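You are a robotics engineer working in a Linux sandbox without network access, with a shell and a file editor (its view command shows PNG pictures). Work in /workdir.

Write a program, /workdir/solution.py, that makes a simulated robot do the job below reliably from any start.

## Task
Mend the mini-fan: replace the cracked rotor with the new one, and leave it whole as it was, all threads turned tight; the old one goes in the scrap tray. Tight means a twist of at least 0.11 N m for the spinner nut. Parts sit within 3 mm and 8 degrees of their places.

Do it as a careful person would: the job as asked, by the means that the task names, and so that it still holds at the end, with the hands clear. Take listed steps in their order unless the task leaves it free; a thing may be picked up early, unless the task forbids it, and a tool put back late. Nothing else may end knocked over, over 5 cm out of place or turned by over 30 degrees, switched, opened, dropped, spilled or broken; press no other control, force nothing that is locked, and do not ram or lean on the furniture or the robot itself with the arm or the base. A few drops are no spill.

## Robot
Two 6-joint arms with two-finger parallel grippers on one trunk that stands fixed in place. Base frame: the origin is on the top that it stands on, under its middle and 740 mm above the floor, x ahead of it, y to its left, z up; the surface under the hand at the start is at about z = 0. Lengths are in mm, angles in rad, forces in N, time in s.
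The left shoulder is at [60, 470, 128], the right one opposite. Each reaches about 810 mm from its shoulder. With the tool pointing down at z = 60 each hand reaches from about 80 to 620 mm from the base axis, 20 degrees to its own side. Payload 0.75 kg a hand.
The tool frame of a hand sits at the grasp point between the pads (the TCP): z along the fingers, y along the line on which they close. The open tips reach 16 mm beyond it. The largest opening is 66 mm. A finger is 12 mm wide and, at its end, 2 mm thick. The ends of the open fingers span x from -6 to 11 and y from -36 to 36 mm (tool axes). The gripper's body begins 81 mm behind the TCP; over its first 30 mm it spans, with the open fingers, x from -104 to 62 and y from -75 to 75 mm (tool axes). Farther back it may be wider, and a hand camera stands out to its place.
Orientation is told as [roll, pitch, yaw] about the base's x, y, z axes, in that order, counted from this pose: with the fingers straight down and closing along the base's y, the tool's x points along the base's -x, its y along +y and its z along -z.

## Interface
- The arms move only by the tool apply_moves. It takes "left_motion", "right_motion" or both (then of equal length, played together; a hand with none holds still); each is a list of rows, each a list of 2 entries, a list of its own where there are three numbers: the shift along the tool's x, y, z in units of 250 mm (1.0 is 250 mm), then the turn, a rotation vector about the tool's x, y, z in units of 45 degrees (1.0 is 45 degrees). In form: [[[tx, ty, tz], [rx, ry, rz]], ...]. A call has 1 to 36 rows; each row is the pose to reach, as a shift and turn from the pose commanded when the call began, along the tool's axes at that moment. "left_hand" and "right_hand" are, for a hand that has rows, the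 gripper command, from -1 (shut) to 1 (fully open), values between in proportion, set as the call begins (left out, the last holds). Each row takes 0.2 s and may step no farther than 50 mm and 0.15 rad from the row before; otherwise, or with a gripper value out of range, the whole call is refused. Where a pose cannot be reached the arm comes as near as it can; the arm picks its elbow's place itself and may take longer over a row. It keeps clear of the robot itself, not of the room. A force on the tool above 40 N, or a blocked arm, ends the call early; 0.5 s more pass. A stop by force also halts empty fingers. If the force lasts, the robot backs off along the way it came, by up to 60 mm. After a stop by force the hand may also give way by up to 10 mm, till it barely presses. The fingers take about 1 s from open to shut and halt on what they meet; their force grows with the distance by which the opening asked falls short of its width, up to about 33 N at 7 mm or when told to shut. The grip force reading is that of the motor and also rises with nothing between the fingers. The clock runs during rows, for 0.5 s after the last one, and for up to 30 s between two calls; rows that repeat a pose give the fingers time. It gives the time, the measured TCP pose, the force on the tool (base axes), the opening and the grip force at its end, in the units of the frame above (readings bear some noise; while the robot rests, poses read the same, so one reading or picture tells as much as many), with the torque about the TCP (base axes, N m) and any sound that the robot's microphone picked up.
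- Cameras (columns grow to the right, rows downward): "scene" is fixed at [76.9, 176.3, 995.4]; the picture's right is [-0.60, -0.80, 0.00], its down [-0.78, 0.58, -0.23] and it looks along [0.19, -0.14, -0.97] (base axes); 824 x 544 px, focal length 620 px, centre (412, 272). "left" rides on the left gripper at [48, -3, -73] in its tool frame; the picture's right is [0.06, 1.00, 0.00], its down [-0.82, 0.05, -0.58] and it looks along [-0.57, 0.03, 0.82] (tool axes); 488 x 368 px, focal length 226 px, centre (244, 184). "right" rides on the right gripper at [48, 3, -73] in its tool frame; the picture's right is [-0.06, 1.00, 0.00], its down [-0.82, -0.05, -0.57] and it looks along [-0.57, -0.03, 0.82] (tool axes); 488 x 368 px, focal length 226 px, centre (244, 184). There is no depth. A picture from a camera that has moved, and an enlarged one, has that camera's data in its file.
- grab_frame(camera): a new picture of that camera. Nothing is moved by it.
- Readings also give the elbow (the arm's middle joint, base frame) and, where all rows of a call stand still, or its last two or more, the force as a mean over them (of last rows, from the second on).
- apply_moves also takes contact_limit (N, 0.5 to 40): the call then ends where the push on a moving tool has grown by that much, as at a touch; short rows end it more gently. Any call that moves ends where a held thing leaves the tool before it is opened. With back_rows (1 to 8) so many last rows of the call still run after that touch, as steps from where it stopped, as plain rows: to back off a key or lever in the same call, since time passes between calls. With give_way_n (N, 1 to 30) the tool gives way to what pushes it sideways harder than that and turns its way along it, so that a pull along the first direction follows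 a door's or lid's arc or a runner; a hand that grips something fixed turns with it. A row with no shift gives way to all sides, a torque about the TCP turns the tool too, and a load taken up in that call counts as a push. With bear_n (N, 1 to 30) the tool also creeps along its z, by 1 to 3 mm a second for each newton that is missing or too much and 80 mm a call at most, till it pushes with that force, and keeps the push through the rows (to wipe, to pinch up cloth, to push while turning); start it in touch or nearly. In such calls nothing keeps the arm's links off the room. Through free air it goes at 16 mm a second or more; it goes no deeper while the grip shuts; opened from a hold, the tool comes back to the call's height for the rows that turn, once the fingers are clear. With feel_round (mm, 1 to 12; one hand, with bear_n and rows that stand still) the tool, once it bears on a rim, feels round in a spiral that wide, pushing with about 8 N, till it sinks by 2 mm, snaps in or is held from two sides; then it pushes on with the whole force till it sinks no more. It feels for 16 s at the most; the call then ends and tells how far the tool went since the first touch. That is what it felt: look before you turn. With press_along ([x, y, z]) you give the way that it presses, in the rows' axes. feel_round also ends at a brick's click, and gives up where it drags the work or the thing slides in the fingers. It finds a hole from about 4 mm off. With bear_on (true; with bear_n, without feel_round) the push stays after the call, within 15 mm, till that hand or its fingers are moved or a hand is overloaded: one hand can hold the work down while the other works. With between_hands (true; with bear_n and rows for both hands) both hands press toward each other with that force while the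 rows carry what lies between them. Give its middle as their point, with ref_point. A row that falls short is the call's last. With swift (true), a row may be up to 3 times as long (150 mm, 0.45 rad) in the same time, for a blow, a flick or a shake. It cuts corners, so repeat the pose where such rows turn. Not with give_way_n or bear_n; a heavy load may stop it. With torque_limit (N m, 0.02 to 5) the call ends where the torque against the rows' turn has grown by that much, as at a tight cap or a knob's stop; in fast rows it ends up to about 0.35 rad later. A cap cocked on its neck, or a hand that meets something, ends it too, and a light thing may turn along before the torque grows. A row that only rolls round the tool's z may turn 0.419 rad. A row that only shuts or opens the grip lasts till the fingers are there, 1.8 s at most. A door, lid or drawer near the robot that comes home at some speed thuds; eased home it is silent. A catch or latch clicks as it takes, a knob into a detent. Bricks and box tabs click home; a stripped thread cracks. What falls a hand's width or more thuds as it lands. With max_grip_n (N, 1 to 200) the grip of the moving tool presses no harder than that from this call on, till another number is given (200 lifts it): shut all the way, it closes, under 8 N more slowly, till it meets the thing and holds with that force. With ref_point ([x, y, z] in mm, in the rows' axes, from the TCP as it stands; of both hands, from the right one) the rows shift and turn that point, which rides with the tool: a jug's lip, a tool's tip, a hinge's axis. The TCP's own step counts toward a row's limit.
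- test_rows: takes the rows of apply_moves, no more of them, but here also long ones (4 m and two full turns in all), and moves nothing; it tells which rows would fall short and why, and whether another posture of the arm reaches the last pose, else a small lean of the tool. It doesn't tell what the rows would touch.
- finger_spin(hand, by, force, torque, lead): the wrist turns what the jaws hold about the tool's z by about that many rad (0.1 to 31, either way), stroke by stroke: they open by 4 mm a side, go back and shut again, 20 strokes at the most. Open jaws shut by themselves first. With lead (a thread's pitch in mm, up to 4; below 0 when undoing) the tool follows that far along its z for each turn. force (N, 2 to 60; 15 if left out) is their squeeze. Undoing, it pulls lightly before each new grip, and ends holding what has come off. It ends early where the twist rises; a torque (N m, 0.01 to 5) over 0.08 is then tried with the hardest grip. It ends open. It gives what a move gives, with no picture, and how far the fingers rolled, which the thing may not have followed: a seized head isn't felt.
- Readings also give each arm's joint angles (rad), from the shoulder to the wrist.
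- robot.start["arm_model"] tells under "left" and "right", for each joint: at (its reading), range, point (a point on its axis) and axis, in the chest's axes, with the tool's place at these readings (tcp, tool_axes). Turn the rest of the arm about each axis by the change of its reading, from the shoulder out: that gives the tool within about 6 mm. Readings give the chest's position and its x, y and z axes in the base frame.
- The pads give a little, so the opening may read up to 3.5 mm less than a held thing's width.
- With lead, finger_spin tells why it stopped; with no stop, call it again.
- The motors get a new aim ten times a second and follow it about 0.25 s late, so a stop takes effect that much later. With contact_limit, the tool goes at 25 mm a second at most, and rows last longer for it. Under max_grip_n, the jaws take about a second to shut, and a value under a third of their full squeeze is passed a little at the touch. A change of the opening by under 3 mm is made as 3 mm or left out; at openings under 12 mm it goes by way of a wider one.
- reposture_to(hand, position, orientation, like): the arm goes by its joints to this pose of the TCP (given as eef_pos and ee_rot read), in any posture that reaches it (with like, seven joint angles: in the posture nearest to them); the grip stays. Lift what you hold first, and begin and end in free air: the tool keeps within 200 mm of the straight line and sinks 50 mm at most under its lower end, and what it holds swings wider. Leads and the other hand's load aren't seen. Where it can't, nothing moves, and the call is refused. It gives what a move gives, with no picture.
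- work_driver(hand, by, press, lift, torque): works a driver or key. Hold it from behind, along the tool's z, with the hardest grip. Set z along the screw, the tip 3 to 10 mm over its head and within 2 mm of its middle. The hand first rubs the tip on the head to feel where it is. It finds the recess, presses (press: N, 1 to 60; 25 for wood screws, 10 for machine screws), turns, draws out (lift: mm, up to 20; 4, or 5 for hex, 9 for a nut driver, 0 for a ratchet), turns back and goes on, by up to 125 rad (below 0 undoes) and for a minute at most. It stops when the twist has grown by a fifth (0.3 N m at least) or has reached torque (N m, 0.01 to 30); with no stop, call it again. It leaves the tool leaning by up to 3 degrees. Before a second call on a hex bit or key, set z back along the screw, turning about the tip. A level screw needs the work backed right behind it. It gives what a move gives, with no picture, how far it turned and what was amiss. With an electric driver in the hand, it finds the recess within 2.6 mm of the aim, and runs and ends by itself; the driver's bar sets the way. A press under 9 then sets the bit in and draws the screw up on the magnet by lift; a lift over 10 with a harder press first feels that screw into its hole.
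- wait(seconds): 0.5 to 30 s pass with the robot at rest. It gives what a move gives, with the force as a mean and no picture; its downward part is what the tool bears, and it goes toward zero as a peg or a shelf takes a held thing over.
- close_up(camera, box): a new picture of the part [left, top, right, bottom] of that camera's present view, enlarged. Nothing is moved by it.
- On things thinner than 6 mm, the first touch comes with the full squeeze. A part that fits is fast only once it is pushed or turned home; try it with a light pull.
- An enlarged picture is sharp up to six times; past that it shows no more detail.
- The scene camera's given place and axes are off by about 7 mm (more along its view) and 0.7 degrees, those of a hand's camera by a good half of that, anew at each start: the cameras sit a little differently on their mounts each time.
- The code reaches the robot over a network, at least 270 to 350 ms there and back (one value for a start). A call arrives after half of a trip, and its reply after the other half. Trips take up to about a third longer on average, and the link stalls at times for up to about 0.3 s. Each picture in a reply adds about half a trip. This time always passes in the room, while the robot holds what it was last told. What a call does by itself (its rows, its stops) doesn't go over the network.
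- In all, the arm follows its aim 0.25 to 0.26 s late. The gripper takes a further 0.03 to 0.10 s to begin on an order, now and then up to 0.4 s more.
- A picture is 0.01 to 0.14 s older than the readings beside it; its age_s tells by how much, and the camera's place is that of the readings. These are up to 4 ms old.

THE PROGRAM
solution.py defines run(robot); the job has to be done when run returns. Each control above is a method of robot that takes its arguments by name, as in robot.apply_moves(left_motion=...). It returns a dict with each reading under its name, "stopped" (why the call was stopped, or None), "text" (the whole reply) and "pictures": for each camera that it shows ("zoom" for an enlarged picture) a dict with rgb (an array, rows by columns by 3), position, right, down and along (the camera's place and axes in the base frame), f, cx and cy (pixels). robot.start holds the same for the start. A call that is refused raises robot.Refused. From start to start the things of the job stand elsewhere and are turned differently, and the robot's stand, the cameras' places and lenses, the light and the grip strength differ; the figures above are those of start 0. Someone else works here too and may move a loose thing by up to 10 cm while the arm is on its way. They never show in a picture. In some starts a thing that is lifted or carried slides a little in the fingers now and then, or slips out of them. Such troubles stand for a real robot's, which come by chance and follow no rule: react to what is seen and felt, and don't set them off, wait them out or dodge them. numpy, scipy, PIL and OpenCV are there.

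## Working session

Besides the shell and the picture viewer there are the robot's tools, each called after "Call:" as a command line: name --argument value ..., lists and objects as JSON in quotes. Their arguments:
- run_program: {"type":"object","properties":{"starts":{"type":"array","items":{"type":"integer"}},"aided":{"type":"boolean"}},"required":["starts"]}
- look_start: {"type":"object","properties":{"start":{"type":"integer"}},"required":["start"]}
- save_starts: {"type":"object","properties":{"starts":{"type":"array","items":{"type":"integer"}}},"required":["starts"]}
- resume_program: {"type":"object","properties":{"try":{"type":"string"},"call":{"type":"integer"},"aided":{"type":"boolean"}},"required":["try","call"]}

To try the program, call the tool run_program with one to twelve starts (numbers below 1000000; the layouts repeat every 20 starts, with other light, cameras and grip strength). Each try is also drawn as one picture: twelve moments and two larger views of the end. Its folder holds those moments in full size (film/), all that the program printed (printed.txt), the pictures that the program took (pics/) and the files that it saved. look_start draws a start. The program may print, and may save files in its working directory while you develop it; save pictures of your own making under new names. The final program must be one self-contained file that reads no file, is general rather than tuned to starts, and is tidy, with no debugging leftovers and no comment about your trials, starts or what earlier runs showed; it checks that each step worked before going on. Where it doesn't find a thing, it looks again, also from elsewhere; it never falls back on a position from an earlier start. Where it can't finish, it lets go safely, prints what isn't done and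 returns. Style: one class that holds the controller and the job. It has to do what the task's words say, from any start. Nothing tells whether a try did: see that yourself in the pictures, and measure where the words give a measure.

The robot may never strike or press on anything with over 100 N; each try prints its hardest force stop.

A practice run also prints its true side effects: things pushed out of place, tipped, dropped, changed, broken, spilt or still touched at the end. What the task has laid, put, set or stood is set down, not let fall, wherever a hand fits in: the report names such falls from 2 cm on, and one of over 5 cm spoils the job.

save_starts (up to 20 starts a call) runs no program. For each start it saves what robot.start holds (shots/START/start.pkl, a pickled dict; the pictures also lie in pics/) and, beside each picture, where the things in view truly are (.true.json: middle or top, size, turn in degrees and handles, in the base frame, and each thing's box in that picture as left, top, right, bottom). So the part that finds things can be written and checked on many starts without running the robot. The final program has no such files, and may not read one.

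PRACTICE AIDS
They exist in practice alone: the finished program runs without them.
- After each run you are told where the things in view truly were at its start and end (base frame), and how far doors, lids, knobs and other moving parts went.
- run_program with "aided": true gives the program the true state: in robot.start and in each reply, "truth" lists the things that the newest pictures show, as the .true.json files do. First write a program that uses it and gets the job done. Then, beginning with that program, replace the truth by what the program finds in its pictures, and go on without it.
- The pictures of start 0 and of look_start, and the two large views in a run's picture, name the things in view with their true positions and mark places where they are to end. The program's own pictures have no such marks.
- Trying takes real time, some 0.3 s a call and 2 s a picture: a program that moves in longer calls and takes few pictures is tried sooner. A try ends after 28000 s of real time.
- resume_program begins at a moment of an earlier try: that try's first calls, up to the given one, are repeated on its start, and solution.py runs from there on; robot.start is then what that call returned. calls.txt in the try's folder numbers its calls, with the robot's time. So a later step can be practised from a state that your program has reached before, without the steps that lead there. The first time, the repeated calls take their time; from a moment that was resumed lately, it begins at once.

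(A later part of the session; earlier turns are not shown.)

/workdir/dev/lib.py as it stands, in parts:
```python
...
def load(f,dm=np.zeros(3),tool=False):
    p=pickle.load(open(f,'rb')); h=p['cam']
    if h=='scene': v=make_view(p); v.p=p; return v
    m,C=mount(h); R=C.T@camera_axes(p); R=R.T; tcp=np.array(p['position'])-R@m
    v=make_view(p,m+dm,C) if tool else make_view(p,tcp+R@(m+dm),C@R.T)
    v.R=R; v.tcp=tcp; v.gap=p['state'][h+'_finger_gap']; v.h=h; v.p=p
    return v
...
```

```bash
cd /workdir && ls runs | tail -8 && ls runs/017_start0 && sed -n 1,400p runs/017_start0/printed.txt | cut -c1-230 | awk 'NR<=110'
```

```text
016_start19
016_start2
016_start4
016_start5
016_start6
016_start7
016_start9
017_start0
calls.txt
dbg.pkl
film
film.png
pics
printed.txt
solution.py
state_end.pkl
state_pass_new_rotor.pkl
state_remove_collar.pkl
state_remove_guard.pkl
state_remove_nut.pkl
state_remove_old_rotor.pkl
state_steady_fan.pkl
state_survey.pkl
==== survey from call 0 t=0.0
  1 l move<reach<calibrate p=[129.1 290.3 203.5] e=[-0.9  0.3  3.5] q6=1.21 F=[ 0.4 -3.5  2.8] Mz=-0.02 gap=65.9   
     truth new[308,278,20]y173t0 collar[355,90,92]y-90t0 nut[355,90,104]y-90t0 guard[355,90,110]y-90t0 cra[358,90,76]y-90t0 mini-fan[355,90,57]y-90t0
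     fit#2 fingers s=0.97/113 pos=[129.3 293.9 205.2] d=[0.5 3.7 1.9] ax=[ 0.7 -0.9] tool=[-0.5  3.7 -2. ] lean=[-0.  0.]
  3 r move<reach<calibrate p=[ 128.1 -290.5  203.4] e=[-1.9 -0.5  3.4] q6=1.22 F=[2.  4.2 2.1] Mz=0.02 gap=65.9   
     truth new[308,278,20]y173t0 collar[355,90,92]y-90t0 nut[355,90,104]y-90t0 guard[355,90,110]y-90t0 cra[358,90,76]y-90t0 mini-fan[355,90,57]y-90t0
     fit#4 fingers s=0.85/100 pos=[ 127.3 -287.1  203.4] d=[-0.7  3.4 -0. ] ax=[0.9 1. ] tool=[0.7 3.4 0.1] lean=[ 0.  -0.3]
     truth new[308,278,20]y173t0 collar[355,90,92]y-90t0 nut[355,90,104]y-90t0 guard[355,90,110]y-90t0 cra[358,90,76]y-90t0 mini-fan[355,90,57]y-90t0
     truth new[308,278,20]y173t0 collar[355,90,92]y-90t0 nut[355,90,104]y-90t0 guard[355,90,110]y-90t0 cra[358,90,76]y-90t0 mini-fan[355,90,57]y-90t0
     truth new[308,278,20]y173t0 guard[355,90,110]y-90t0 cra[358,90,76]y-90t0 mini-fan[355,90,57]y-90t0
  8 l set_gap<survey p=[128.5 291.  202.6] q6=1.21 F=[ 0.8 -2.5  0. ] Mz=0.02 gap=65.9   
  9 l move<reach<travel p=[349.8  89.8 156.8] e=[-1.  -0.6 -8.2] q6=0.92 F=[-3.7  5.3 -1. ] Mz=0.01 gap=65.9   
 10 l move<reach<travel p=[350.7  91.  161.6] e=[-0.1  0.6 -3.4] q6=0.91 F=[-0.3 -0.3 -2.3] Mz=0.01 gap=65.9   
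     truth new[308,278,20]y173t0 guard[355,90,110]y-90t0 cra[358,90,76]y-90t0 mini-fan[355,90,57]y-90t0
     fit#11 GUARD s=0.87/458 pos=[356.5  92.2 129. ] d=[ 1.2 -0.7 -2. ] ax=[ 0.1 -1.2] tool=[-6.   1.1 32.5] lean=[ 0.2 -0.5]
 12 l move<reach<travel p=[359.   91.6 156.1] e=[1.  0.1 1.1] q6=0.90 F=[-4.5  4.3 -1.2] Mz=0.02 gap=65.9   
     truth new[308,278,20]y173t0 guard[355,90,110]y-90t0 cra[358,90,76]y-90t0 mini-fan[355,90,57]y-90t0
     fit#13 GUARD s=0.87/437 pos=[356.5  92.  129.1] d=[-0.   0.5  0.1] ax=[ 0. -0.] tool=[ 2.4  0.3 26.9] lean=[-0.1  0.1]
==== pass_new_rotor from call 13 t=19.9
==== steady_fan from call 13 t=19.9
 14 r move<reach<steady_fan p=[ 357.9 -110.6  193. ] e=[ 1.4 -1.1 -4.1] q6=-1.67 F=[-2.9 -2.3 -1.1] Mz=-0.08 gap=44.1   
 15 r move<reach<steady_fan p=[357.1 -49.5 102. ] e=[ 0.6 -1.1 -2.9] q6=-1.95 F=[-2.3 -3.1  1.3] Mz=0.13 gap=44.1   
 16 r move<reach<steady_fan p=[357.7 -47.3 104.8] e=[ 1.2  1.1 -0.1] q6=-1.96 F=[ 3.5  2.6 -2. ] Mz=0.11 gap=44.1   
     truth new[308,278,20]y173t0 nut[355,90,104]y-90t0 guard[355,90,110]y-90t0 cra[358,90,76]y-90t0 mini-fan[355,90,57]y-90t0
     fit#17 PIVOT s=0.92/92 pos=[371.9  -2.4  87.2] d=[ 0.3 -2.9 -0.2] ax=[  0.5 -57.2] tool=[ -9.4 -13.3  47.4] lean=[32.2 -0.7]
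 18 r move<reach<steady_fan p=[370.4 -27.1 107.5] e=[-1.5 -0.4 -2.1] q6=-1.85 F=[-3.6 -2.8 -0.1] Mz=-0.1 gap=44.1   
 19 r move<reach<steady_fan p=[372.9 -26.  109.2] e=[ 1.   0.7 -0.4] q6=-1.86 F=[ 0.4  0.2 -1.6] Mz=0.05 gap=44.1   
     truth new[308,278,20]y173t0 nut[355,90,104]y-90t0 guard[355,90,110]y-90t0 cra[358,90,76]y-90t0 mini-fan[355,90,57]y-90t0
     fit#20 PIVOT s=0.97/97 pos=[370.8  -3.8  85.1] d=[-0.1 -1.4 -0.2] ax=[  0.5 -57.2] tool=[ 7.5  2.8 31.5] lean=[33.8 -0.4]
 21 r move<reach<steady_fan p=[371.   -5.6  94.5] e=[0.2 0.5 0.8] q6=-1.88 F=[-2.6 -2.2  1.1] Mz=0.12 gap=44.1   
 22 r set_gap<steady_fan p=[371.   -4.9  94.4] q6=-1.88 F=[-4.1 -6.4  1.3] Mz=0.1 gap=21.5   
 23 r set_gap<steady_fan p=[371.1  -4.8  94.3] q6=-1.88 F=[-4.  -5.3  2.2] Mz=0.13 gap=21.5   
==== remove_guard from call 23 t=39.1
 24 l move<reach<travel p=[358.4  92.7 161.4] e=[ 0.4  0.7 -1.7] q6=0.92 F=[ 0.4  0.3 -2.5] Mz=0.0 gap=65.9   
     truth new[308,278,20]y173t0 nut[355,90,104]y-90t0 guard[355,90,110]y-90t0 cra[359,90,76]y-90t0 mini-fan[355,90,57]y-90t0
     fit#25 GUARD s=0.86/440 pos=[356.9  91.8 128.7] d=[ 0.4 -0.2 -0.4] ax=[0. 0.] tool=[ 1.6 -0.8 32.7] lean=[-0.   0.3]
 26 l move<reach<travel p=[359.   91.1 158.1] e=[ 0.6 -0.8  3.4] q6=0.90 F=[ 3.9 -3.7  1.5] Mz=0.0 gap=65.9   
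 27 l move<reach<travel p=[358.1  91.3 154.1] e=[-0.3 -0.6 -0.6] q6=0.91 F=[-1.6  2.5  0.3] Mz=0.0 gap=65.9   
     truth new[308,278,20]y173t0 nut[355,90,104]y-89t0 guard[355,90,110]y-89t0 cra[359,90,76]y-89t0 mini-fan[355,90,57]y-89t0
     fit#28 GUARD s=0.85/432 pos=[357.   92.1 128.9] d=[0.1 0.3 0.2] ax=[ 0. -0.] tool=[ 0.8  1.  25.1] lean=[-0.  -0.2]
 29 l set_gap<grasp<remove_guard p=[358.   91.4 153.6] q6=0.91 F=[-0.8 -0.1  0.3] Mz=0.0 gap=54.0   
 30 l move<reach<travel p=[358.6  90.9 150.1] e=[ 0.1 -1.2  0.2] q6=0.90 F=[ 1.1 -1.4  1.4] Mz=0.02 gap=54.0   
     truth new[308,278,20]y173t0 nut[355,90,104]y-89t0 guard[355,90,110]y-89t0 cra[359,90,76]y-89t0 mini-fan[355,90,57]y-89t0
     fit#31 GUARD s=0.85/400 pos=[357.1  92.1 128.9] d=[ 0.2  0.  -0. ] ax=[-0.  0.] tool=[ 1.7  1.6 21. ] lean=[-0.2 -0.2]
 32 l move<grasp<remove_guard p=[359.5  92.9 137.9] e=[0.9 0.8 2.5] q6=0.90 F=[ 0.1 -0.9  2.9] Mz=0.02 gap=54.0   
 33 l move<grasp<remove_guard p=[358.2  92.  134.3] e=[-0.4 -0.1 -1.1] q6=0.90 F=[-1.8  1.7  0.2] Mz=-0.01 gap=54.0   
 34 l set_gap<grasp<remove_guard p=[357.7  92.3 134.1] q6=0.90 F=[-1.7  4.4  0.7] Mz=-0.06 gap=38.6   
 35 l set_gap<grasp<remove_guard p=[357.7  92.3 134.1] q6=0.90 F=[-2.4  4.9  1.6] Mz=-0.07 gap=38.6   
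 36 l move<remove_guard p=[356.   92.7 139.5] e=[-1.7  0.4 -0.6] q6=0.90 F=[ 0.4 -0.3 -2.8] Mz=0.0 gap=38.6   
 37 r set_gap<ease_hold<remove_guard p=[370.1  -2.7  94. ] q6=-1.88 F=[-1.6  0.   1.9] Mz=0.11 gap=30.4   
 38 r set_gap<ease_hold<remove_guard p=[370.2  -2.5  94.1] q6=-1.88 F=[-0.7 -2.6  1.5] Mz=0.24 gap=21.5   
 39 r set_gap<ease_hold<remove_guard p=[370.2  -2.5  94. ] q6=-1.88 F=[-1.4 -3.3  2. ] Mz=0.19 gap=21.5   
 40 l move<reach<remove_guard p=[357.4  93.  168. ] e=[-0.3  0.7 -2.1] q6=0.90 F=[ 0.1 -0.8 -3.3] Mz=0.01 gap=38.6   
     truth new[308,278,20]y173t0 nut[354,92,104]y-89t0 guard[355,92,144]y-89t1 cra[357,92,76]y-89t0 mini-fan[354,92,57]y-89t0
     fit#41 RIM s=0.59/106 pos=[355.6  93.3  91.4] d=[-1.6  1.1  0.1] ax=[-0.3 -0. ] tool=[ 1.  -0.3 76.7] lean=[1.  0.6]
 42 l move<reach<travel p=[358.1  92.6 173.2] e=[ 0.7 -0.4  1.7] q6=0.90 F=[-0.8  0.6 -2. ] Mz=0.03 gap=38.6   
 43 l move<reach<travel p=[117.2 264.2 174.6] e=[0.6 0.2 3.1] q6=1.32 F=[ 1.6 -3.3  0.6] Mz=0.01 gap=38.6   
 44 l move<reach<travel p=[117.3 263.8  75.4] e=[ 0.7 -0.2 -1.8] q6=1.31 F=[-0.8 -0.6  1.3] Mz=-0.01 gap=38.6   
     truth new[308,278,20]y173t0 nut[354,92,104]y-89t0 guard[114,260,52]y-90t0 cra[357,92,76]y-89t0 mini-fan[354,92,57]y-89t0
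     fit#45 GUARD s=0.93/367 pos=[116.8 263.6  70.6] d=[ 0.1 -0.2  0.4] ax=[-0.6  0.2] tool=[0.3 0.  4.8] lean=[0.7 0.2]
 46 l move<touch_down<park p=[117.1 263.3  66.3] e=[ 0.6 -0.9 -0.5] q6=1.30 F=[-0.4 -0.2  1.9] Mz=0.0 gap=38.6 {'contact_limit': 8}  
 47 l move<touch_down<park p=[116.5 263.   44.7] e=[-0.  -1.2 13.9] q6=1.29 F=[-1.1  1.1  8. ] Mz=-0.01 gap=38.6 {'contact_limit': 4} stopped in row 11 (left hand): the force on the tool changed by as much as was asked; the comman
 48 l set_gap<release<park p=[116.6 263.   44.7] q6=1.29 F=[-0.2 -0.1  0.5] Mz=-0.03 gap=51.5   
 49 l move<reach<release p=[116.4 263.2  70. ] e=[-0.5  0.3  1.8] q6=1.29 F=[ 0.1 -0.4 -2.1] Mz=-0.02 gap=51.5   
==== remove_nut from call 49 t=77.3
 50 l set_gap<over_shaft<remove_nut p=[116.2 262.8  70.7] q6=1.29 F=[-0.3  0.2 -1.6] Mz=-0.01 gap=43.5   
 51 l move<reach<travel p=[115.8 264.  139.3] e=[-0.4  1.2  0.3] q6=1.30 F=[-1.  -0.5 -1.9] Mz=0.0 gap=43.5   
 52 l move<reach<travel p=[353.8  91.1 132.8] e=[-1.4 -2.1 -7.2] q6=0.91 F=[-3.5  4.9 -1.3] Mz=0.02 gap=43.5   
 53 l move<reach<travel p=[356.2  92.  137.3] e=[ 1.  -1.2 -2.7] q6=0.92 F=[ 3.1 -4.2  0. ] Mz=0.01 gap=43.5   
     truth new[308,278,20]y173t0 nut[354,92,104]y-89t0 guard[113,259,21]y-90t0 cra[357,92,76]y-89t0 mini-fan[354,92,57]y-89t0
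     fit#54 RIM s=0.99/162 pos=[355.2  93.9  91.7] d=[0.  0.7 0.3] ax=[0.1 0. ] tool=[ 0.7  1.8 45.7] lean=[0.  0.2]
     truth new[308,278,20]y173t0 collar[354,92,92]y-89t0 nut[354,92,104]y-89t0 guard[113,259,21]y-90t0 cra[357,92,76]y-89t0 mini-fan[354,92,57]y-89t0
     fit#55 NUT s=0.98/92 pos=[355.3  93.9 108.2] d=[ 0.1  0.  -0.1] ax=[0.1 0. ] tool=[ 0.7  1.8 29.3] lean=[-0.1  0.2]
 56 l set_gap<grasp<remove_nut p=[356.3  92.2 137.7] q6=0.92 F=[ 2.6 -2.9  0.7] Mz=0.02 gap=43.5   
 57 l move<reach<travel p=[355.1  93.3 129.3] e=[-0.3 -0.6  0.1] q6=0.90 F=[ 4.1 -4.7  1.7] Mz=-0.01 gap=43.5   
     truth new[308,278,20]y173t0 collar[354,92,92]y-89t0 nut[354,92,104]y-89t0 guard[113,259,21]y-90t0 cra[357,92,76]y-89t0 mini-fan[354,92,57]y-89t0
     fit#58 NUT s=0.99/92 pos=[355.5  93.7 108. ] d=[ 0.1 -0.2 -0.2] ax=[ 0. -0.] tool=[-0.5  0.9 21.2] lean=[ 0.4 -0.3]
 59 l move<grasp<remove_nut p=[355.9  94.1 116.9] e=[0.4 0.4 2.4] q6=0.92 F=[0.9 0.9 1.3] Mz=-0.02 gap=43.5   
 60 l move<grasp<remove_nut p=[353.6  92.7 113.1] e=[-1.9 -1.  -1.4] q6=0.91 F=[-0.9  0.9  0. ] Mz=-0.01 gap=43.5   
 61 l move<grasp<remove_nut p=[354.4  94.2 114.6] e=[-1.1  0.5  0.1] q6=0.90 F=[-3.9  4.4 -1.1] Mz=0.0 gap=43.5   
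 62 l set_gap<grasp<remove_nut p=[354.7  94.1 114.6] q6=0.90 F=[-3.7  2.   1. ] Mz=0.0 gap=28.9   
 63 l set_gap<grasp<remove_nut p=[354.7  94.  114.6] q6=0.90 F=[-4.1  2.3  0.4] Mz=0.04 gap=28.9   
 64 l roll<wind_to<remove_nut p=[355.3  93.8 115.3] q6=2.96 F=[-3.7  3.4 -0.9] Mz=-0.01 gap=28.9   
 65 l roll<wind_to<remove_nut p=[356.6  94.4 114.7] q6=0.43 F=[-0.5  0.8  1.6] Mz=0.0 gap=39.9   
 66 l set_gap<remove_nut p=[356.   93.7 114.5] q6=0.43 F=[0.  0.  2.2] Mz=-0.04 gap=28.9   
 67 l set_gap<remove_nut p=[356.   93.6 114.5] q6=0.43 F=[-1.5 -0.4  2.8] Mz=-0.02 gap=28.9   
 68 l roll<wind_to<remove_nut p=[355.1  94.8 114.5] q6=2.96 F=[-2.   2.3  4.5] Mz=-0.05 gap=28.9   
 69 l roll<wind_to<remove_nut p=[356.4  94.2 114.3] q6=0.43 F=[ 0.4 -2.4  2.9] Mz=0.0 gap=39.9   
 70 l set_gap<remove_nut p=[355.9  93.7 114.2] q6=0.43 F=[-1.5 -0.7  2.5] Mz=0.04 gap=28.9   
 71 l set_gap<remove_nut p=[355.9  93.7 114.1] q6=0.43 F=[-1.1  0.8  0.6] Mz=0.02 gap=28.9   
 72 l roll<wind_to<remove_nut p=[355.1  94.5 114.1] q6=2.96 F=[-1.2 -0.3  1.9] Mz=-0.05 gap=28.9   
 73 l roll<wind_to<remove_nut p=[356.4  94.6 113.6] q6=0.43 F=[-1.5  2.1  0.9] Mz=0.01 gap=39.9   
 74 l set_gap<remove_nut p=[355.9  93.8 113.5] q6=0.43 F=[-1.4  1.1  0.8] Mz=0.0 gap=28.9   
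 75 l set_gap<remove_nut p=[355.9  93.8 113.5] q6=0.43 F=[-2.   1.   1.3] Mz=-0.03 gap=28.9   
 76 l roll<wind_to<remove_nut p=[355.6  94.  113.5] q6=2.96 F=[-2.6  2.6  2.6] Mz=-0.09 gap=28.9   
 77 l roll<wind_to<remove_nut p=[356.6  94.2 113.5] q6=0.42 F=[-2.7  1.6 -0.7] Mz=-0.01 gap=39.7   
 78 l set_gap<remove_nut p=[356.   93.6 113.5] q6=0.42 F=[-1.4  0.9  1.8] Mz=0.01 gap=28.9   
 79 l set_gap<remove_nut p=[356.   93.6 113.5] q6=0.42 F=[-1.6  1.8  0.5] Mz=-0.01 gap=28.9   
 80 l roll<wind_to<remove_nut p=[355.4  94.2 113.3] q6=2.96 F=[ 1.7 -1.6  5.8] Mz=-0.04 gap=28.9   
 81 l roll<wind_to<remove_nut p=[356.2  94.7 113.3] q6=0.43 F=[-3.4  2.9 -0.8] Mz=0.01 gap=39.7   
 82 l set_gap<remove_nut p=[355.1  94.  113.3] q6=0.42 F=[-1.6  1.9  0.5] Mz=0.03 gap=28.9   
 83 l set_gap<remove_nut p=[355.1  94.  113.3] q6=0.42 F=[-0.8  0.2 -0.1] Mz=0.02 gap=28.9   
 84 l roll<wind_to<remove_nut p=[355.3  93.6 113.7] q6=2.96 F=[ 1.6 -2.7  2. ] Mz=-0.02 gap=28.9   
 85 l roll<wind_to<remove_nut p=[356.3  94.3 113.6] q6=0.43 F=[-1.9  2.1 -0.8] Mz=0.0 gap=39.7   
 86 l set_gap<remove_nut p=[355.8  94.  113.6] q6=0.42 F=[-1.2  1.9  0.6] Mz=-0.02 gap=28.9   
 87 l set_gap<remove_nut p=[355.8  94.  113.6] q6=0.42 F=[-1.3  0.1  1.1] Mz=-0.02 gap=28.9   
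 88 l roll<wind_to<remove_nut p=[355.6  94.  113.4] q6=2.97 F=[ 0.5 -1.2  4. ] Mz=-0.04 gap=28.9   
 89 l roll<wind_to<remove_nut p=[356.4  94.3 113.3] q6=0.43 F=[-2.5  1.5 -0.6] Mz=0.02 gap=39.7   
 90 l set_gap<remove_nut p=[355.7  93.6 113.2] q6=0.43 F=[-2.1  1.5  0. ] Mz=0.0 gap=28.9   
 91 l set_gap<remove_nut p=[355.7  93.6 113.3] q6=0.43 F=[-2.4  2.1  0.5] Mz=-0.04 gap=28.9   
```

```bash
cd /workdir && cat dev/lib.py | head -60; cat shots/0/*.true.json 2>/dev/null | head -c 3000; ls shots/0
```

```text
import pickle,glob,sys,json
for _f in('a_head','b_models','c_vision'): exec(compile(open(f'/workdir/src/{_f}.py').read(),_f,'exec'))
np.set_printoptions(precision=2,suppress=True,linewidth=200)
def mount(h):
    s=SIDE[h]; return np.array([47.7,-2.8*s,-73.35]),Rotation.from_matrix([[.06*s,.998,0],[-.817,.049*s,-.575],[-.574,.0345*s,.818]]).as_matrix()
def load(f,dm=np.zeros(3),tool=False):
    p=pickle.load(open(f,'rb')); h=p['cam']
    if h=='scene': v=make_view(p); v.p=p; return v
    m,C=mount(h); R=C.T@camera_axes(p); R=R.T; tcp=np.array(p['position'])-R@m
    v=make_view(p,m+dm,C) if tool else make_view(p,tcp+R@(m+dm),C@R.T)
    v.R=R; v.tcp=tcp; v.gap=p['state'][h+'_finger_gap']; v.h=h; v.p=p
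    return v
def truth(v,name):
    t=v.p['truth']; t=t['things'] if isinstance(t,dict) else t
    for x in t:
        if x['name']==name and 'centre' in x: return x
def runs(pat): return sorted(glob.glob('/workdir/runs/'+pat),key=lambda x:(x.split('/')[-1][:3],int(x.split('start')[-1])))
def draw(v,model=None,pos=None,axes=None,k=1.0,text=''):
    g=min(2.2,235/np.percentile(v.rgb,99.5))
    im=cv2.resize(np.clip(v.rgb*g,0,255).astype(np.uint8),None,fx=k,fy=k,interpolation=cv2.INTER_CUBIC)
    fr=cv2.resize(v.free,im.shape[1::-1]); cv2.drawContours(im,cv2.findContours(fr,cv2.RETR_LIST,cv2.CHAIN_APPROX_SIMPLE)[0],-1,(0,200,255),1)
    if model is not None:
        if np.ndim(axes)==1: axes=swing(UP,axes)
        e=find_edges(v,model,pos,axes,1)
        if e:
            ok=((np.abs(e.offset)<1.1)&(e.weight>0)).any(1)
            for (u,x),o in zip((e.pixels+0.5)*k,ok): cv2.circle(im,(int(u),int(x)),1,(0,255,0) if o else (255,0,255),-1)
    cv2.putText(im,text,(4,14),0,0.5,(255,255,0),1)
    return im
def sheet(ims,cols,f='/tmp/v.png'):
    h=max(i.shape[0] for i in ims); w=max(i.shape[1] for i in ims)
    W=np.zeros((h*((len(ims)+cols-1)//cols),w*cols,3),np.uint8)
    for k,i in enumerate(ims): W[(k//cols)*h:(k//cols)*h+i.shape[0],(k%cols)*w:(k%cols)*w+i.shape[1]]=i
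    cv2.imwrite(f,W[...,::-1])
import functools,os
@functools.lru_cache(None)
def shift(d,h):
    f=f'{d}/p_{h}_f66.pkl'
    if not os.path.exists(f): f=f'/workdir/runs/014_start3/p_col0z.pkl' if h=='left' else '/workdir/runs/007_start3/p_side_h0.pkl'
    v=load(f,tool=True); F=fit([v],finger_outline(v.gap),np.zeros(3),np.eye(3),6,0.003); return -F.pos
def L(d,tag,tool=False):
    if not d.startswith('/'): d='/workdir/runs/'+d
    f=f'{d}/p_{tag}.pkl'; h=pickle.load(open(f,'rb'))['cam']
    if h=='scene': return load(f)
    v=load(f,shift(d,h),tool)
    for b in finger_blocks(v.gap): hide(v,b if tool else v.tcp+b@v.R.T)
    return v
def heat(items,rs,zs):
    """items: (view,pos,axis). returns maps [near,far,all] x [edge,wire]"""
    a=np.linspace(0,2*np.pi,120,endpoint=False); n=np.c_[np.cos(a),np.sin(a),0*a]
    H=np.zeros((3,2,len(zs),len(rs))); C=np.zeros((3,len(zs),len(rs)))
    for v,pos,axis in items:
        R=swing(UP,axis); N=n@R.T; lum=v.rgb.mean()+15
        for iz,z in enumerate(zs):
            P=pos+z*axis+rs[:,None,None]*N[None]; uv=project(v,P); t=unit(project(v,P+.1*np.cross(axis,N))-uv); ac=np.stack([t[...,1],-t[...,0]],-1)
            ok=sample(v.free,uv)>0; f=np.sum(N*unit(v.position-P),-1)
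            g=np.sqrt(((sample(v.rgb,uv+ac*.7)-sample(v.rgb,uv-ac*.7))**2).mean(-1))/lum
            w=max(1,round(.9*v.f/np.linalg.norm(pos-v.position)+.5)); wr=(2*sample(v.rgb,uv)-sample(v.rgb,uv+ac*w)-sample(v.rgb,uv-ac*w)).mean(-1)/lum
            for k,m in enumerate((ok&(f>.05),ok&(f<-.05),ok)):
                H[k,0,iz]+=(np.tanh(g/.15)*m).sum(1); H[k,1,iz]+=(np.tanh(wr/.3)*m).sum(1); C[k,iz]+=m.sum(1)
pics
start.pkl
```

```bash
cd /workdir && sed -n 140,260p runs/017_start0/printed.txt | grep -v '  truth' | cut -c1-210; tail -5 runs/017_start0/calls.txt | cut -c1-200
```

```text
121 l roll<wind_to<remove_nut p=[356.9  93.9 111.6] q6=0.43 F=[-0.7  0.8 -0.7] Mz=-0.03 gap=39.7   
122 l set_gap<remove_nut p=[356.4  93.5 111.6] q6=0.43 F=[ 0.1 -2.6  1.8] Mz=0.02 gap=28.9   
123 l set_gap<remove_nut p=[356.4  93.5 111.6] q6=0.43 F=[ 1.5 -2.5  1.5] Mz=0.05 gap=28.9   
124 l roll<wind_to<remove_nut p=[356.4  93.7 111.7] q6=2.97 F=[ 0.5 -3.4  5.4] Mz=0.01 gap=28.9   
125 l roll<wind_to<remove_nut p=[356.6  94.8 111.8] q6=0.43 F=[-2.   1.2 -0.6] Mz=0.0 gap=39.7   
126 l set_gap<remove_nut p=[355.6  94.4 111.6] q6=0.43 F=[-0.3 -0.8  0.6] Mz=0.0 gap=28.9   
127 l set_gap<remove_nut p=[355.7  94.3 111.6] q6=0.43 F=[-1.1 -0.3  1.9] Mz=0.01 gap=28.9   
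128 l roll<wind_to<remove_nut p=[356.3  93.2 112. ] q6=2.96 F=[ 1.6 -2.7  0. ] Mz=-0.02 gap=28.9   
129 l roll<wind_to<remove_nut p=[356.5  93.9 111.9] q6=0.43 F=[ 2.5 -2.7  1.4] Mz=0.04 gap=39.7   
130 l set_gap<remove_nut p=[356.3  94.  111.9] q6=0.43 F=[-2.6  1.7  0.2] Mz=0.04 gap=28.9   
131 l set_gap<remove_nut p=[356.4  93.9 112. ] q6=0.43 F=[-1.9  2.5  0.5] Mz=0.03 gap=28.9   
132 l roll<wind_to<remove_nut p=[356.3  93.8 111.9] q6=2.96 F=[-0.5  0.8  0.5] Mz=-0.03 gap=28.9   
133 l move<reach<remove_nut p=[356.5  94.5 135.1] e=[ 0.2  0.7 -1.8] q6=2.97 F=[ 0.9 -0.5 -2.7] Mz=-0.02 gap=28.9   
     fit#134 RIM s=0.98/152 pos=[355.1  94.3  91.6] d=[-0.1  0.4 -0.1] ax=[0.6 0.4] tool=[ 1.   1.8 43.5] lean=[-0.8 -1. ]
135 l move<reach<travel p=[234.9 188.1 141.1] e=[-0.3 -3.8  4.4] q6=1.03 F=[ 2.7 -4.   0.2] Mz=0.03 gap=28.9   
136 l move<reach<travel p=[234.7 193.   57.1] e=[-0.5  1.1 -1.5] q6=1.00 F=[ 0.1 -1.5  1.9] Mz=0.02 gap=28.9   
     fit#137 NUT s=0.96/74 pos=[234.5 193.   59.5] d=[-1.  -0.1  8.9] ax=[-0.9 -0.5] tool=[ 0.1 -0.  -2.6] lean=[1.1 0. ]
138 l move<touch_down<park p=[236.2 192.3  39.6] e=[ 0.   0.3 -0. ] q6=0.98 F=[ 0.  -1.2  2. ] Mz=0.01 gap=28.9 {'contact_limit': 8}  
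139 l move<touch_down<park p=[236.3 192.5  22.8] e=[ 0.1  0.5 19.2] q6=0.98 F=[ 1.7 -1.5  3.2] Mz=0.02 gap=28.9 {'contact_limit': 4} stopped in row 10 (left hand): the force on the tool changed by as much as wa
140 l set_gap<release<park p=[236.  195.9  22.7] q6=0.98 F=[0.  3.7 3.8] Mz=-0.03 gap=41.2   
141 l move<reach<release p=[235.  194.3  48. ] e=[-1.6  1.7  1.7] q6=0.97 F=[-0.7 -0.2 -3.2] Mz=0.02 gap=41.8   
==== remove_collar from call 141 t=269.1
142 l set_gap<over_shaft<lift_off p=[235.  194.1  48.4] q6=0.97 F=[ 0.  -0.1 -2.3] Mz=0.02 gap=41.8   
143 l move<reach<travel p=[234.1 194.1 132.1] e=[-0.9  0.  -0.1] q6=0.98 F=[-0.1 -0.2 -3. ] Mz=-0.03 gap=41.8   
144 l move<reach<travel p=[356.3  95.  132.3] e=[ 0.7  0.4 -3.9] q6=0.90 F=[-4.6  4.3 -1.8] Mz=0.02 gap=41.8   
     fit#145 RIM s=0.96/158 pos=[356.3  93.1  91.7] d=[ 0.7 -1.5  0.2] ax=[-0.6 -0.3] tool=[-0.7 -2.3 40.5] lean=[1.2 0.2]
     fit#146 COLLAR s=0.92/109 pos=[355.9  92.9  94.3] d=[-0.  -0.  -0.1] ax=[-0.2 -0.1] tool=[-0.5 -2.3 38.1] lean=[1.4 0.1]
147 l set_gap<grasp<lift_off p=[356.6  94.9 132.5] q6=0.90 F=[-3.4  4.8 -1.2] Mz=-0.02 gap=41.8   
148 l move<reach<travel p=[359.3  92.2 115.2] e=[ 2.  -0.6 -0.1] q6=0.92 F=[ 0.3 -1.3  1.4] Mz=-0.04 gap=41.8   
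149 l move<reach<travel p=[357.1  92.4 113.9] e=[-0.2 -0.4 -1.4] q6=0.91 F=[ 3.7 -5.   0.3] Mz=-0.03 gap=41.8   
     fit#150 COLLAR s=0.93/111 pos=[356.2  93.1  94.2] d=[ 0.3  0.2 -0.1] ax=[-0.2 -0.3] tool=[ 0.8  0.7 19.6] lean=[ 0.2 -0.2]
151 l move<grasp<lift_off p=[357.3  92.7 103.9] e=[-0.3 -0.3 -0.3] q6=0.91 F=[ 0.5 -0.1  1.5] Mz=0.01 gap=41.8   
152 l set_gap<grasp<lift_off p=[357.   92.9 103.2] q6=0.91 F=[0.2 0.6 2.7] Mz=0.01 gap=24.9   
153 l set_gap<grasp<lift_off p=[357.   92.9 103.1] q6=0.91 F=[-0.4  1.   4.4] Mz=0.05 gap=24.9   
154 l move<reach<lift_off p=[355.8  94.2 130.7] e=[-1.2  1.3 -2.4] q6=0.91 F=[-0.6  0.1 -2.5] Mz=-0.01 gap=24.9   
155 l move<reach<travel p=[355.4  94.4 133.2] e=[-0.4  0.2 -1.1] q6=0.90 F=[-0.3 -0.6 -2.9] Mz=0.0 gap=24.9   
156 l move<reach<travel p=[182.8 159.7 138.3] e=[-0.1 -2.3  4. ] q6=1.21 F=[ 2.7 -4.2  0.4] Mz=-0.01 gap=24.9   
157 l move<reach<travel p=[182.  161.8  46.8] e=[-0.9 -0.2 -0.1] q6=1.20 F=[-1.1 -0.8  1.1] Mz=-0.03 gap=24.9   
     fit#158 COLLAR s=0.96/96 pos=[181.5 162.1  37.6] d=[ 0.4  0.3 -0.4] ax=[-0.7 -0.1] tool=[0.6 0.  9.1] lean=[ 0.7 -0.1]
159 l move<touch_down<park p=[183.  162.   36.8] e=[ 0.4  0.3 -0.4] q6=1.19 F=[-0.5 -0.9  2.2] Mz=0.02 gap=24.9 {'contact_limit': 8}  
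160 l move<touch_down<park p=[183.  160.5  15. ] e=[ 0.4 -1.2 13.8] q6=1.19 F=[-0.2 -0.1  2.5] Mz=0.0 gap=24.9 {'contact_limit': 4} stopped in row 11 (left hand): the force on the tool changed by as much as was
161 l set_gap<release<park p=[182.7 160.4  15. ] q6=1.19 F=[ 0.3  0.  -0.3] Mz=0.0 gap=37.8   
162 l move<reach<release p=[182.2 162.   37.3] e=[-0.9  1.3  2.3] q6=1.19 F=[-0.4 -0.3 -3.2] Mz=0.03 gap=37.8   
==== remove_old_rotor from call 162 t=300.2
163 l set_gap<over_shaft<lift_off p=[182.7 161.9  38. ] q6=1.19 F=[ 0.   0.1 -1.9] Mz=-0.02 gap=51.9   
164 l move<reach<travel p=[182.1 162.5 132.3] e=[-0.6  0.6 -0. ] q6=1.19 F=[ 0.3 -0.6 -2.9] Mz=0.0 gap=51.9   
165 l move<reach<travel p=[355.8  92.8 131.5] e=[-0.1 -0.1 -4.8] q6=0.91 F=[-3.2  5.  -1.8] Mz=0.02 gap=51.9   
     fit#166 RIM s=0.98/167 pos=[356.2  92.5  91.8] d=[ 0.3 -0.4  0. ] ax=[-0. -0.] tool=[-0.8 -0.4 39.9] lean=[0.7 0.5]
     fit#167 HUB s=0.88/187 pos=[356.   92.4  86.5] d=[-0.1 -0.   0.1] ax=[ 0.1 -0. ] tool=[-0.6 -0.3 45.3] lean=[0.6 0.5]
168 l set_gap<grasp<lift_off p=[356.2  92.7 131.8] q6=0.91 F=[-2.9  3.2 -0.8] Mz=0.05 gap=51.9   
169 l move<reach<travel p=[358.5  90.8 107.5] e=[ 0.9 -1.6  0. ] q6=0.92 F=[0.7 0.8 1.7] Mz=0.04 gap=51.9   
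170 l move<reach<travel p=[358.3  91.7 105.8] e=[ 0.7 -0.7 -1.7] q6=0.91 F=[ 3.3 -4.8  0.1] Mz=0.0 gap=51.9   
171 l move<reach<travel p=[355.6  93.2 106.2] e=[-2.   0.8 -1.3] q6=0.91 F=[ 3.7 -4.2 -0.3] Mz=-0.01 gap=51.9   
172 l move<reach<travel p=[357.7  92.8 109. ] e=[0.1 0.4 1.5] q6=0.91 F=[ 0.3 -0.6 -1.3] Mz=-0.02 gap=51.9   
     fit#173 HUB s=0.82/173 pos=[356.   92.6  86.3] d=[-0.   0.2 -0.2] ax=[ 0.2 -0. ] tool=[ 1.8  0.4 23.1] lean=[-0.2  0.1]
174 l move<grasp<lift_off p=[357.5  91.3  96.2] e=[-0.1 -1.3  1.4] q6=0.91 F=[ 0.3 -0.4  1.6] Mz=0.02 gap=51.9   
175 l move<grasp<lift_off p=[356.9  92.4  93.2] e=[-0.7 -0.2 -1.6] q6=0.90 F=[ 1.2 -0.6  2.5] Mz=-0.01 gap=51.9   
176 l move<grasp<lift_off p=[357.4  94.3  93.5] e=[-0.2  1.7 -1.3] q6=0.91 F=[-3.1  4.6 -1.1] Mz=-0.02 gap=51.9   
177 l set_gap<grasp<lift_off p=[356.6  93.4  93.4] q6=0.91 F=[-2.4  3.1  1. ] Mz=0.01 gap=36.9   
178 l set_gap<grasp<lift_off p=[356.8  93.3  93.4] q6=0.91 F=[-2.1  2.6 -0.4] Mz=-0.02 gap=36.9   
179 l move<reach<lift_off p=[355.8  94.4 144.4] e=[-1.   1.1 -3. ] q6=0.91 F=[-0.5  0.6 -1.9] Mz=-0.02 gap=36.9   
180 l move<reach<travel p=[356.1  93.9 148.2] e=[ 0.3 -0.5 -0.7] q6=0.91 F=[ 0.4  0.3 -3.5] Mz=0.0 gap=36.9   
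181 l move<reach<travel p=[128.1 -30.2 147.8] e=[-0.6 -0.1 -1.1] q6=1.44 F=[-1.   6.2 -0.8] Mz=-0.02 gap=36.7   
182 l move<reach<travel p=[128.9 -31.6  62.4] e=[ 0.2 -1.5  1.3] q6=1.44 F=[-0.5 -0.8  1.6] Mz=0.01 gap=36.7   
     fit#183 HUB s=0.80/139 pos=[128.8 -31.4  55.4] d=[0.6 0.1 0. ] ax=[-0.9  0.1] tool=[0.1 0.  6.9] lean=[0.4 0.4]
184 l move<touch_down<park p=[127.7 -30.7  50.9] e=[-0.5 -0.5 -0.1] q6=1.43 F=[ 0.2  1.4 -0.4] Mz=0.01 gap=36.7 {'contact_limit': 8}  
185 l move<touch_down<park p=[127.9 -28.3  28.9] e=[-0.3  1.9 13.9] q6=1.43 F=[-1.   6.  -0.7] Mz=0.02 gap=36.7 {'contact_limit': 4} stopped in row 12 (left hand): the force on the tool changed by as much as wa
186 l set_gap<release<park p=[128.  -28.5  29.2] q6=1.43 F=[-0.2  1.2  0.1] Mz=0.02 gap=49.8   
187 l move<reach<release p=[127.4 -27.3  47.7] e=[-0.6  1.3 -2.7] q6=1.43 F=[ 0.1 -0.2 -2.4] Mz=0.03 gap=49.8   
calls 187 t 340.9
183 332.4 s close_up
184 334.3 s apply_moves
185 337.5 s apply_moves
186 339.5 s apply_moves
187 340.9 s apply_moves
```

View /workdir/runs/017_start0/film.png

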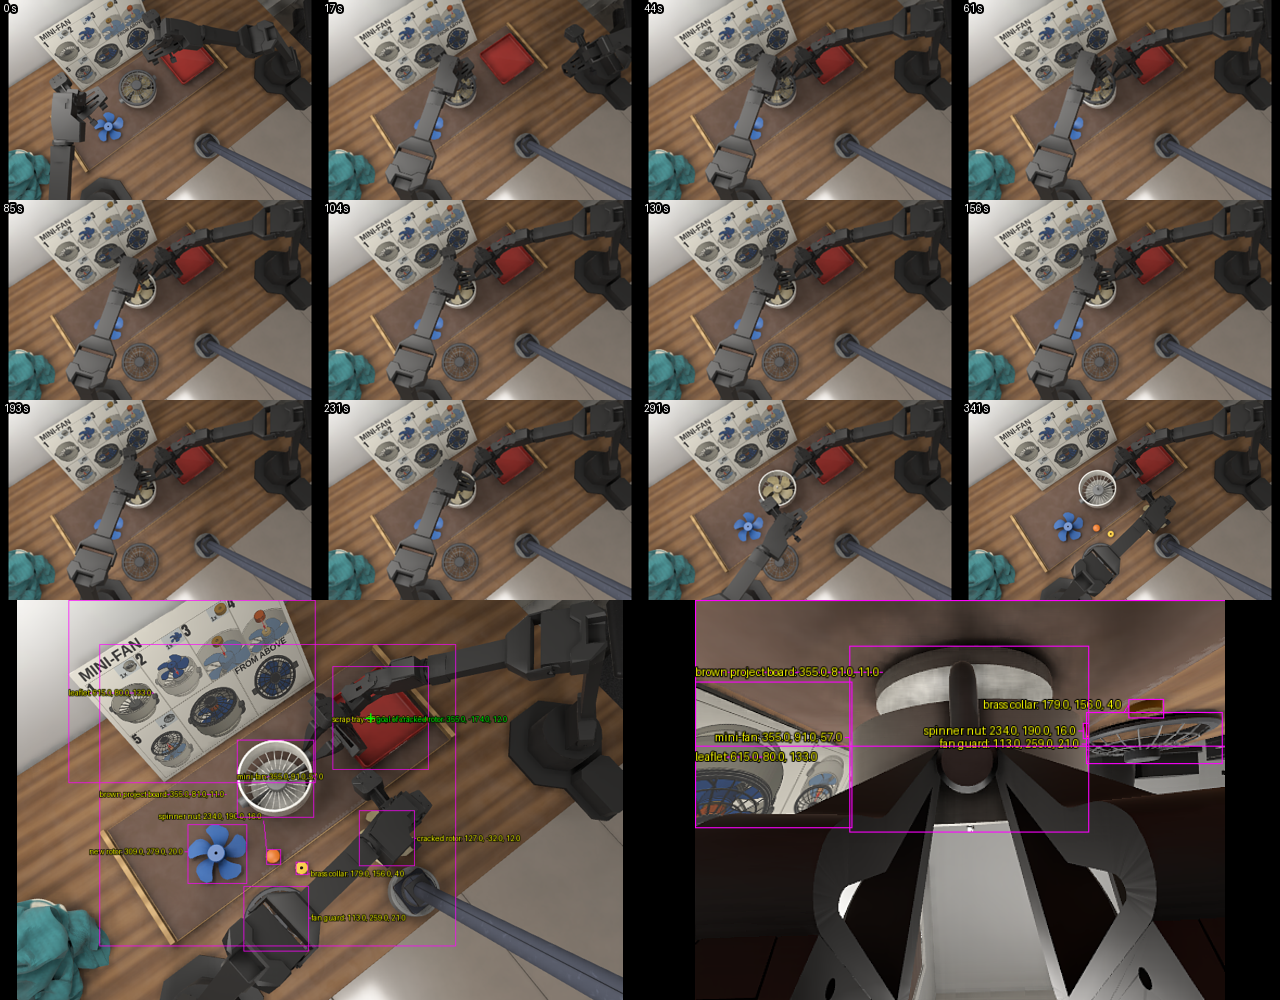

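```bash
cd /workdir && python3 - <<'E'
import pickle,numpy as np
D=pickle.load(open('runs/017_start0/dbg.pkl','rb'))
t0=0
for n,c,k,r in D['log']:
    t=r.get('t')
    if t is None: print(n,c,list(r)[:8]); continue
    rows=k.get('left_motion') or k.get('right_motion') or []
    if 20<=n<=75: print(n,c,len(rows),k.get('left_hand',k.get('right_hand')),round(t-t0,2), r.get('heard'))
    t0=t
print(D['log'][35][3]['text'])
print(D['log'][46][3]['text'])
E
sed -n 60,72p runs/017_start0/calls.txt
```

```text
2 close_up ['stopped', 'text', '1.83 times; it has an f, cx and cy of its own', 'truth']
4 close_up ['stopped', 'text', '1.81 times; it has an f, cx and cy of its own', 'truth']
5 grab_frame ['stopped', 'text', 'taken', 'truth']
6 grab_frame ['stopped', 'text', 'taken', 'truth']
7 grab_frame ['stopped', 'text', 'taken', 'truth']
11 grab_frame ['stopped', 'text', 'taken', 'truth']
13 grab_frame ['stopped', 'text', 'taken', 'truth']
17 close_up ['stopped', 'text', '1.77 times; it has an f, cx and cy of its own', 'truth']
20 close_up ['stopped', 'text', '2.85 times; it has an f, cx and cy of its own', 'truth']
21 apply_moves 6 None 2.5 None
22 apply_moves 1 -1.0 1.3 None
23 apply_moves 3 None 1.4 None
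24 apply_moves 3 None 1.4 None
25 grab_frame ['stopped', 'text', 'taken', 'truth']
26 apply_moves 3 None 1.9 None
27 apply_moves 3 None 1.4 None
28 grab_frame ['stopped', 'text', 'taken', 'truth']
29 apply_moves 1 0.6363636363636365 1.7 None
30 apply_moves 3 None 1.4 None
31 grab_frame ['stopped', 'text', 'taken', 'truth']
32 apply_moves 5 None 2.2 None
33 apply_moves 3 None 1.4 None
34 apply_moves 1 -1.0 2.1 None
35 apply_moves 3 None 1.3 None
36 apply_moves 5 None 1.8 pop
37 apply_moves 1 -0.09090909090909094 1.5 None
38 apply_moves 1 -1.0 1.2 None
39 apply_moves 3 None 1.3 None
40 apply_moves 4 None 1.6 None
41 grab_frame ['stopped', 'text', 'taken', 'truth']
42 apply_moves 3 None 1.9 None
43 apply_moves 15 None 3.8 None
44 apply_moves 7 None 2.1 None
45 grab_frame ['stopped', 'text', 'taken', 'truth']
46 apply_moves 4 None 2.1 None
47 apply_moves 16 None 3.0 None
48 apply_moves 1 0.5757575757575757 1.6 None
49 apply_moves 4 None 1.5 None
50 apply_moves 1 0.33333333333333326 1.2 None
51 apply_moves 5 None 1.8 None
52 apply_moves 15 None 3.8 None
53 apply_moves 3 None 1.4 None
54 grab_frame ['stopped', 'text', 'taken', 'truth']
55 close_up ['stopped', 'text', '3.68 times; it has an f, cx and cy of its own', 'truth']
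56 apply_moves 1 0.33333333333333326 1.8 None
57 apply_moves 3 None 1.4 None
58 close_up ['stopped', 'text', '3.50 times; it has an f, cx and cy of its own', 'truth']
59 apply_moves 5 None 2.2 None
60 apply_moves 3 None 1.4 None
61 apply_moves 3 None 1.4 None
62 apply_moves 1 -1.0 1.3 None
63 apply_moves 3 None 1.4 None
64 apply_moves 15 None 3.8 None
65 apply_moves 12 0.21212121212121215 3.4 None
66 apply_moves 1 -1.0 1.5 None
67 apply_moves 3 None 1.4 None
68 apply_moves 9 None 2.6 None
69 apply_moves 12 0.21212121212121215 3.8 None
70 apply_moves 1 -1.0 1.4 None
71 apply_moves 3 None 1.3 None
72 apply_moves 9 None 2.6 None
73 apply_moves 12 0.21212121212121215 3.4 None
74 apply_moves 1 -1.0 1.2 None
75 apply_moves 3 None 1.3 None
134 grab_frame ['stopped', 'text', 'taken', 'truth']
137 close_up ['stopped', 'text', '3.12 times; it has an f, cx and cy of its own', 'truth']
145 grab_frame ['stopped', 'text', 'taken', 'truth']
146 close_up ['stopped', 'text', '4.28 times; it has an f, cx and cy of its own', 'truth']
150 close_up ['stopped', 'text', '3.75 times; it has an f, cx and cy of its own', 'truth']
158 close_up ['stopped', 'text', '3.41 times; it has an f, cx and cy of its own', 'truth']
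166 grab_frame ['stopped', 'text', 'taken', 'truth']
167 close_up ['stopped', 'text', '3.56 times; it has an f, cx and cy of its own', 'truth']
173 close_up ['stopped', 'text', '3.01 times; it has an f, cx and cy of its own', 'truth']
183 close_up ['stopped', 'text', '2.68 times; it has an f, cx and cy of its own', 'truth']
t: 55.7
left_eef_pos: [356.0, 92.7, 139.5]
left_ee_rot: [0.032, 0.014, -0.004]
left_ft_force: [0.4, -0.3, -2.8]
left_moment: [-0.07, -0.09, 0.0]
left_finger_gap: 38.6
left_grasp_force: 32.8
left_joint angles: [0.909, 0.466, 0.0, 1.208, -0.007, 1.503, 0.904]
left_elbow: [176.0, 322.1, 368.9]
right_eef_pos: [369.9, -2.8, 93.9]
right_ee_rot: [-0.007, -1.013, 1.587]
right_ft_force: [-1.7, -2.6, 2.2]
right_moment: [-0.1, 0.07, 0.25]
right_finger_gap: 21.5
right_grasp_force: 33.3
right_joint angles: [0.763, 0.452, 0.0, 1.728, 1.407, 0.675, -1.881]
right_elbow: [194.0, -342.1, 372.2]
left joints allow a turn about the tool's z of: [3.84, -2.094]
chest position: [0.0, -0.1, 128.1]
chest axes: [[1.0, 0.0, 0.0], [0.0, 1.0, 0.0], [0.0, 0.0, 1.0]]
heard: pop
t: 74.2
left_eef_pos: [116.5, 263.0, 44.7]
left_ee_rot: [0.024, 0.012, -0.007]
left_ft_force: [-1.1, 1.1, 8.0]
left_moment: [0.2, -0.06, -0.01]
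left_finger_gap: 38.6
left_grasp_force: 33.0
left_joint angles: [1.299, -0.239, 0.0, 2.492, 0.007, 0.915, 1.288]
left_elbow: [56.0, 483.0, 434.1]
right_eef_pos: [370.4, -2.5, 93.9]
right_ee_rot: [-0.007, -1.016, 1.583]
right_ft_force: [0.7, -2.4, 0.0]
right_moment: [-0.08, 0.11, 0.12]
right_finger_gap: 21.5
right_grasp_force: 32.4
right_joint angles: [0.763, 0.454, 0.0, 1.728, 1.417, 0.674, -1.887]
right_elbow: [194.0, -342.1, 372.2]
left joints allow a turn about the tool's z of: [4.363, -1.745]
chest position: [0.0, -0.1, 128.1]
chest axes: [[1.0, 0.0, 0.0], [0.0, 1.0, 0.0001], [0.0, -0.0001, 1.0]]
stopped in row 11 (left hand): the force on the tool changed by as much as was asked; the commanded pose now lies on the row's line, as far along as the tool got
60 92.3 s apply_moves
61 93.7 s apply_moves
62 95.0 s apply_moves
63 96.4 s apply_moves
64 100.2 s apply_moves
65 103.6 s apply_moves
66 105.1 s apply_moves
67 106.5 s apply_moves
68 109.1 s apply_moves
69 112.9 s apply_moves
70 114.3 s apply_moves
71 115.6 s apply_moves
72 118.2 s apply_moves
```

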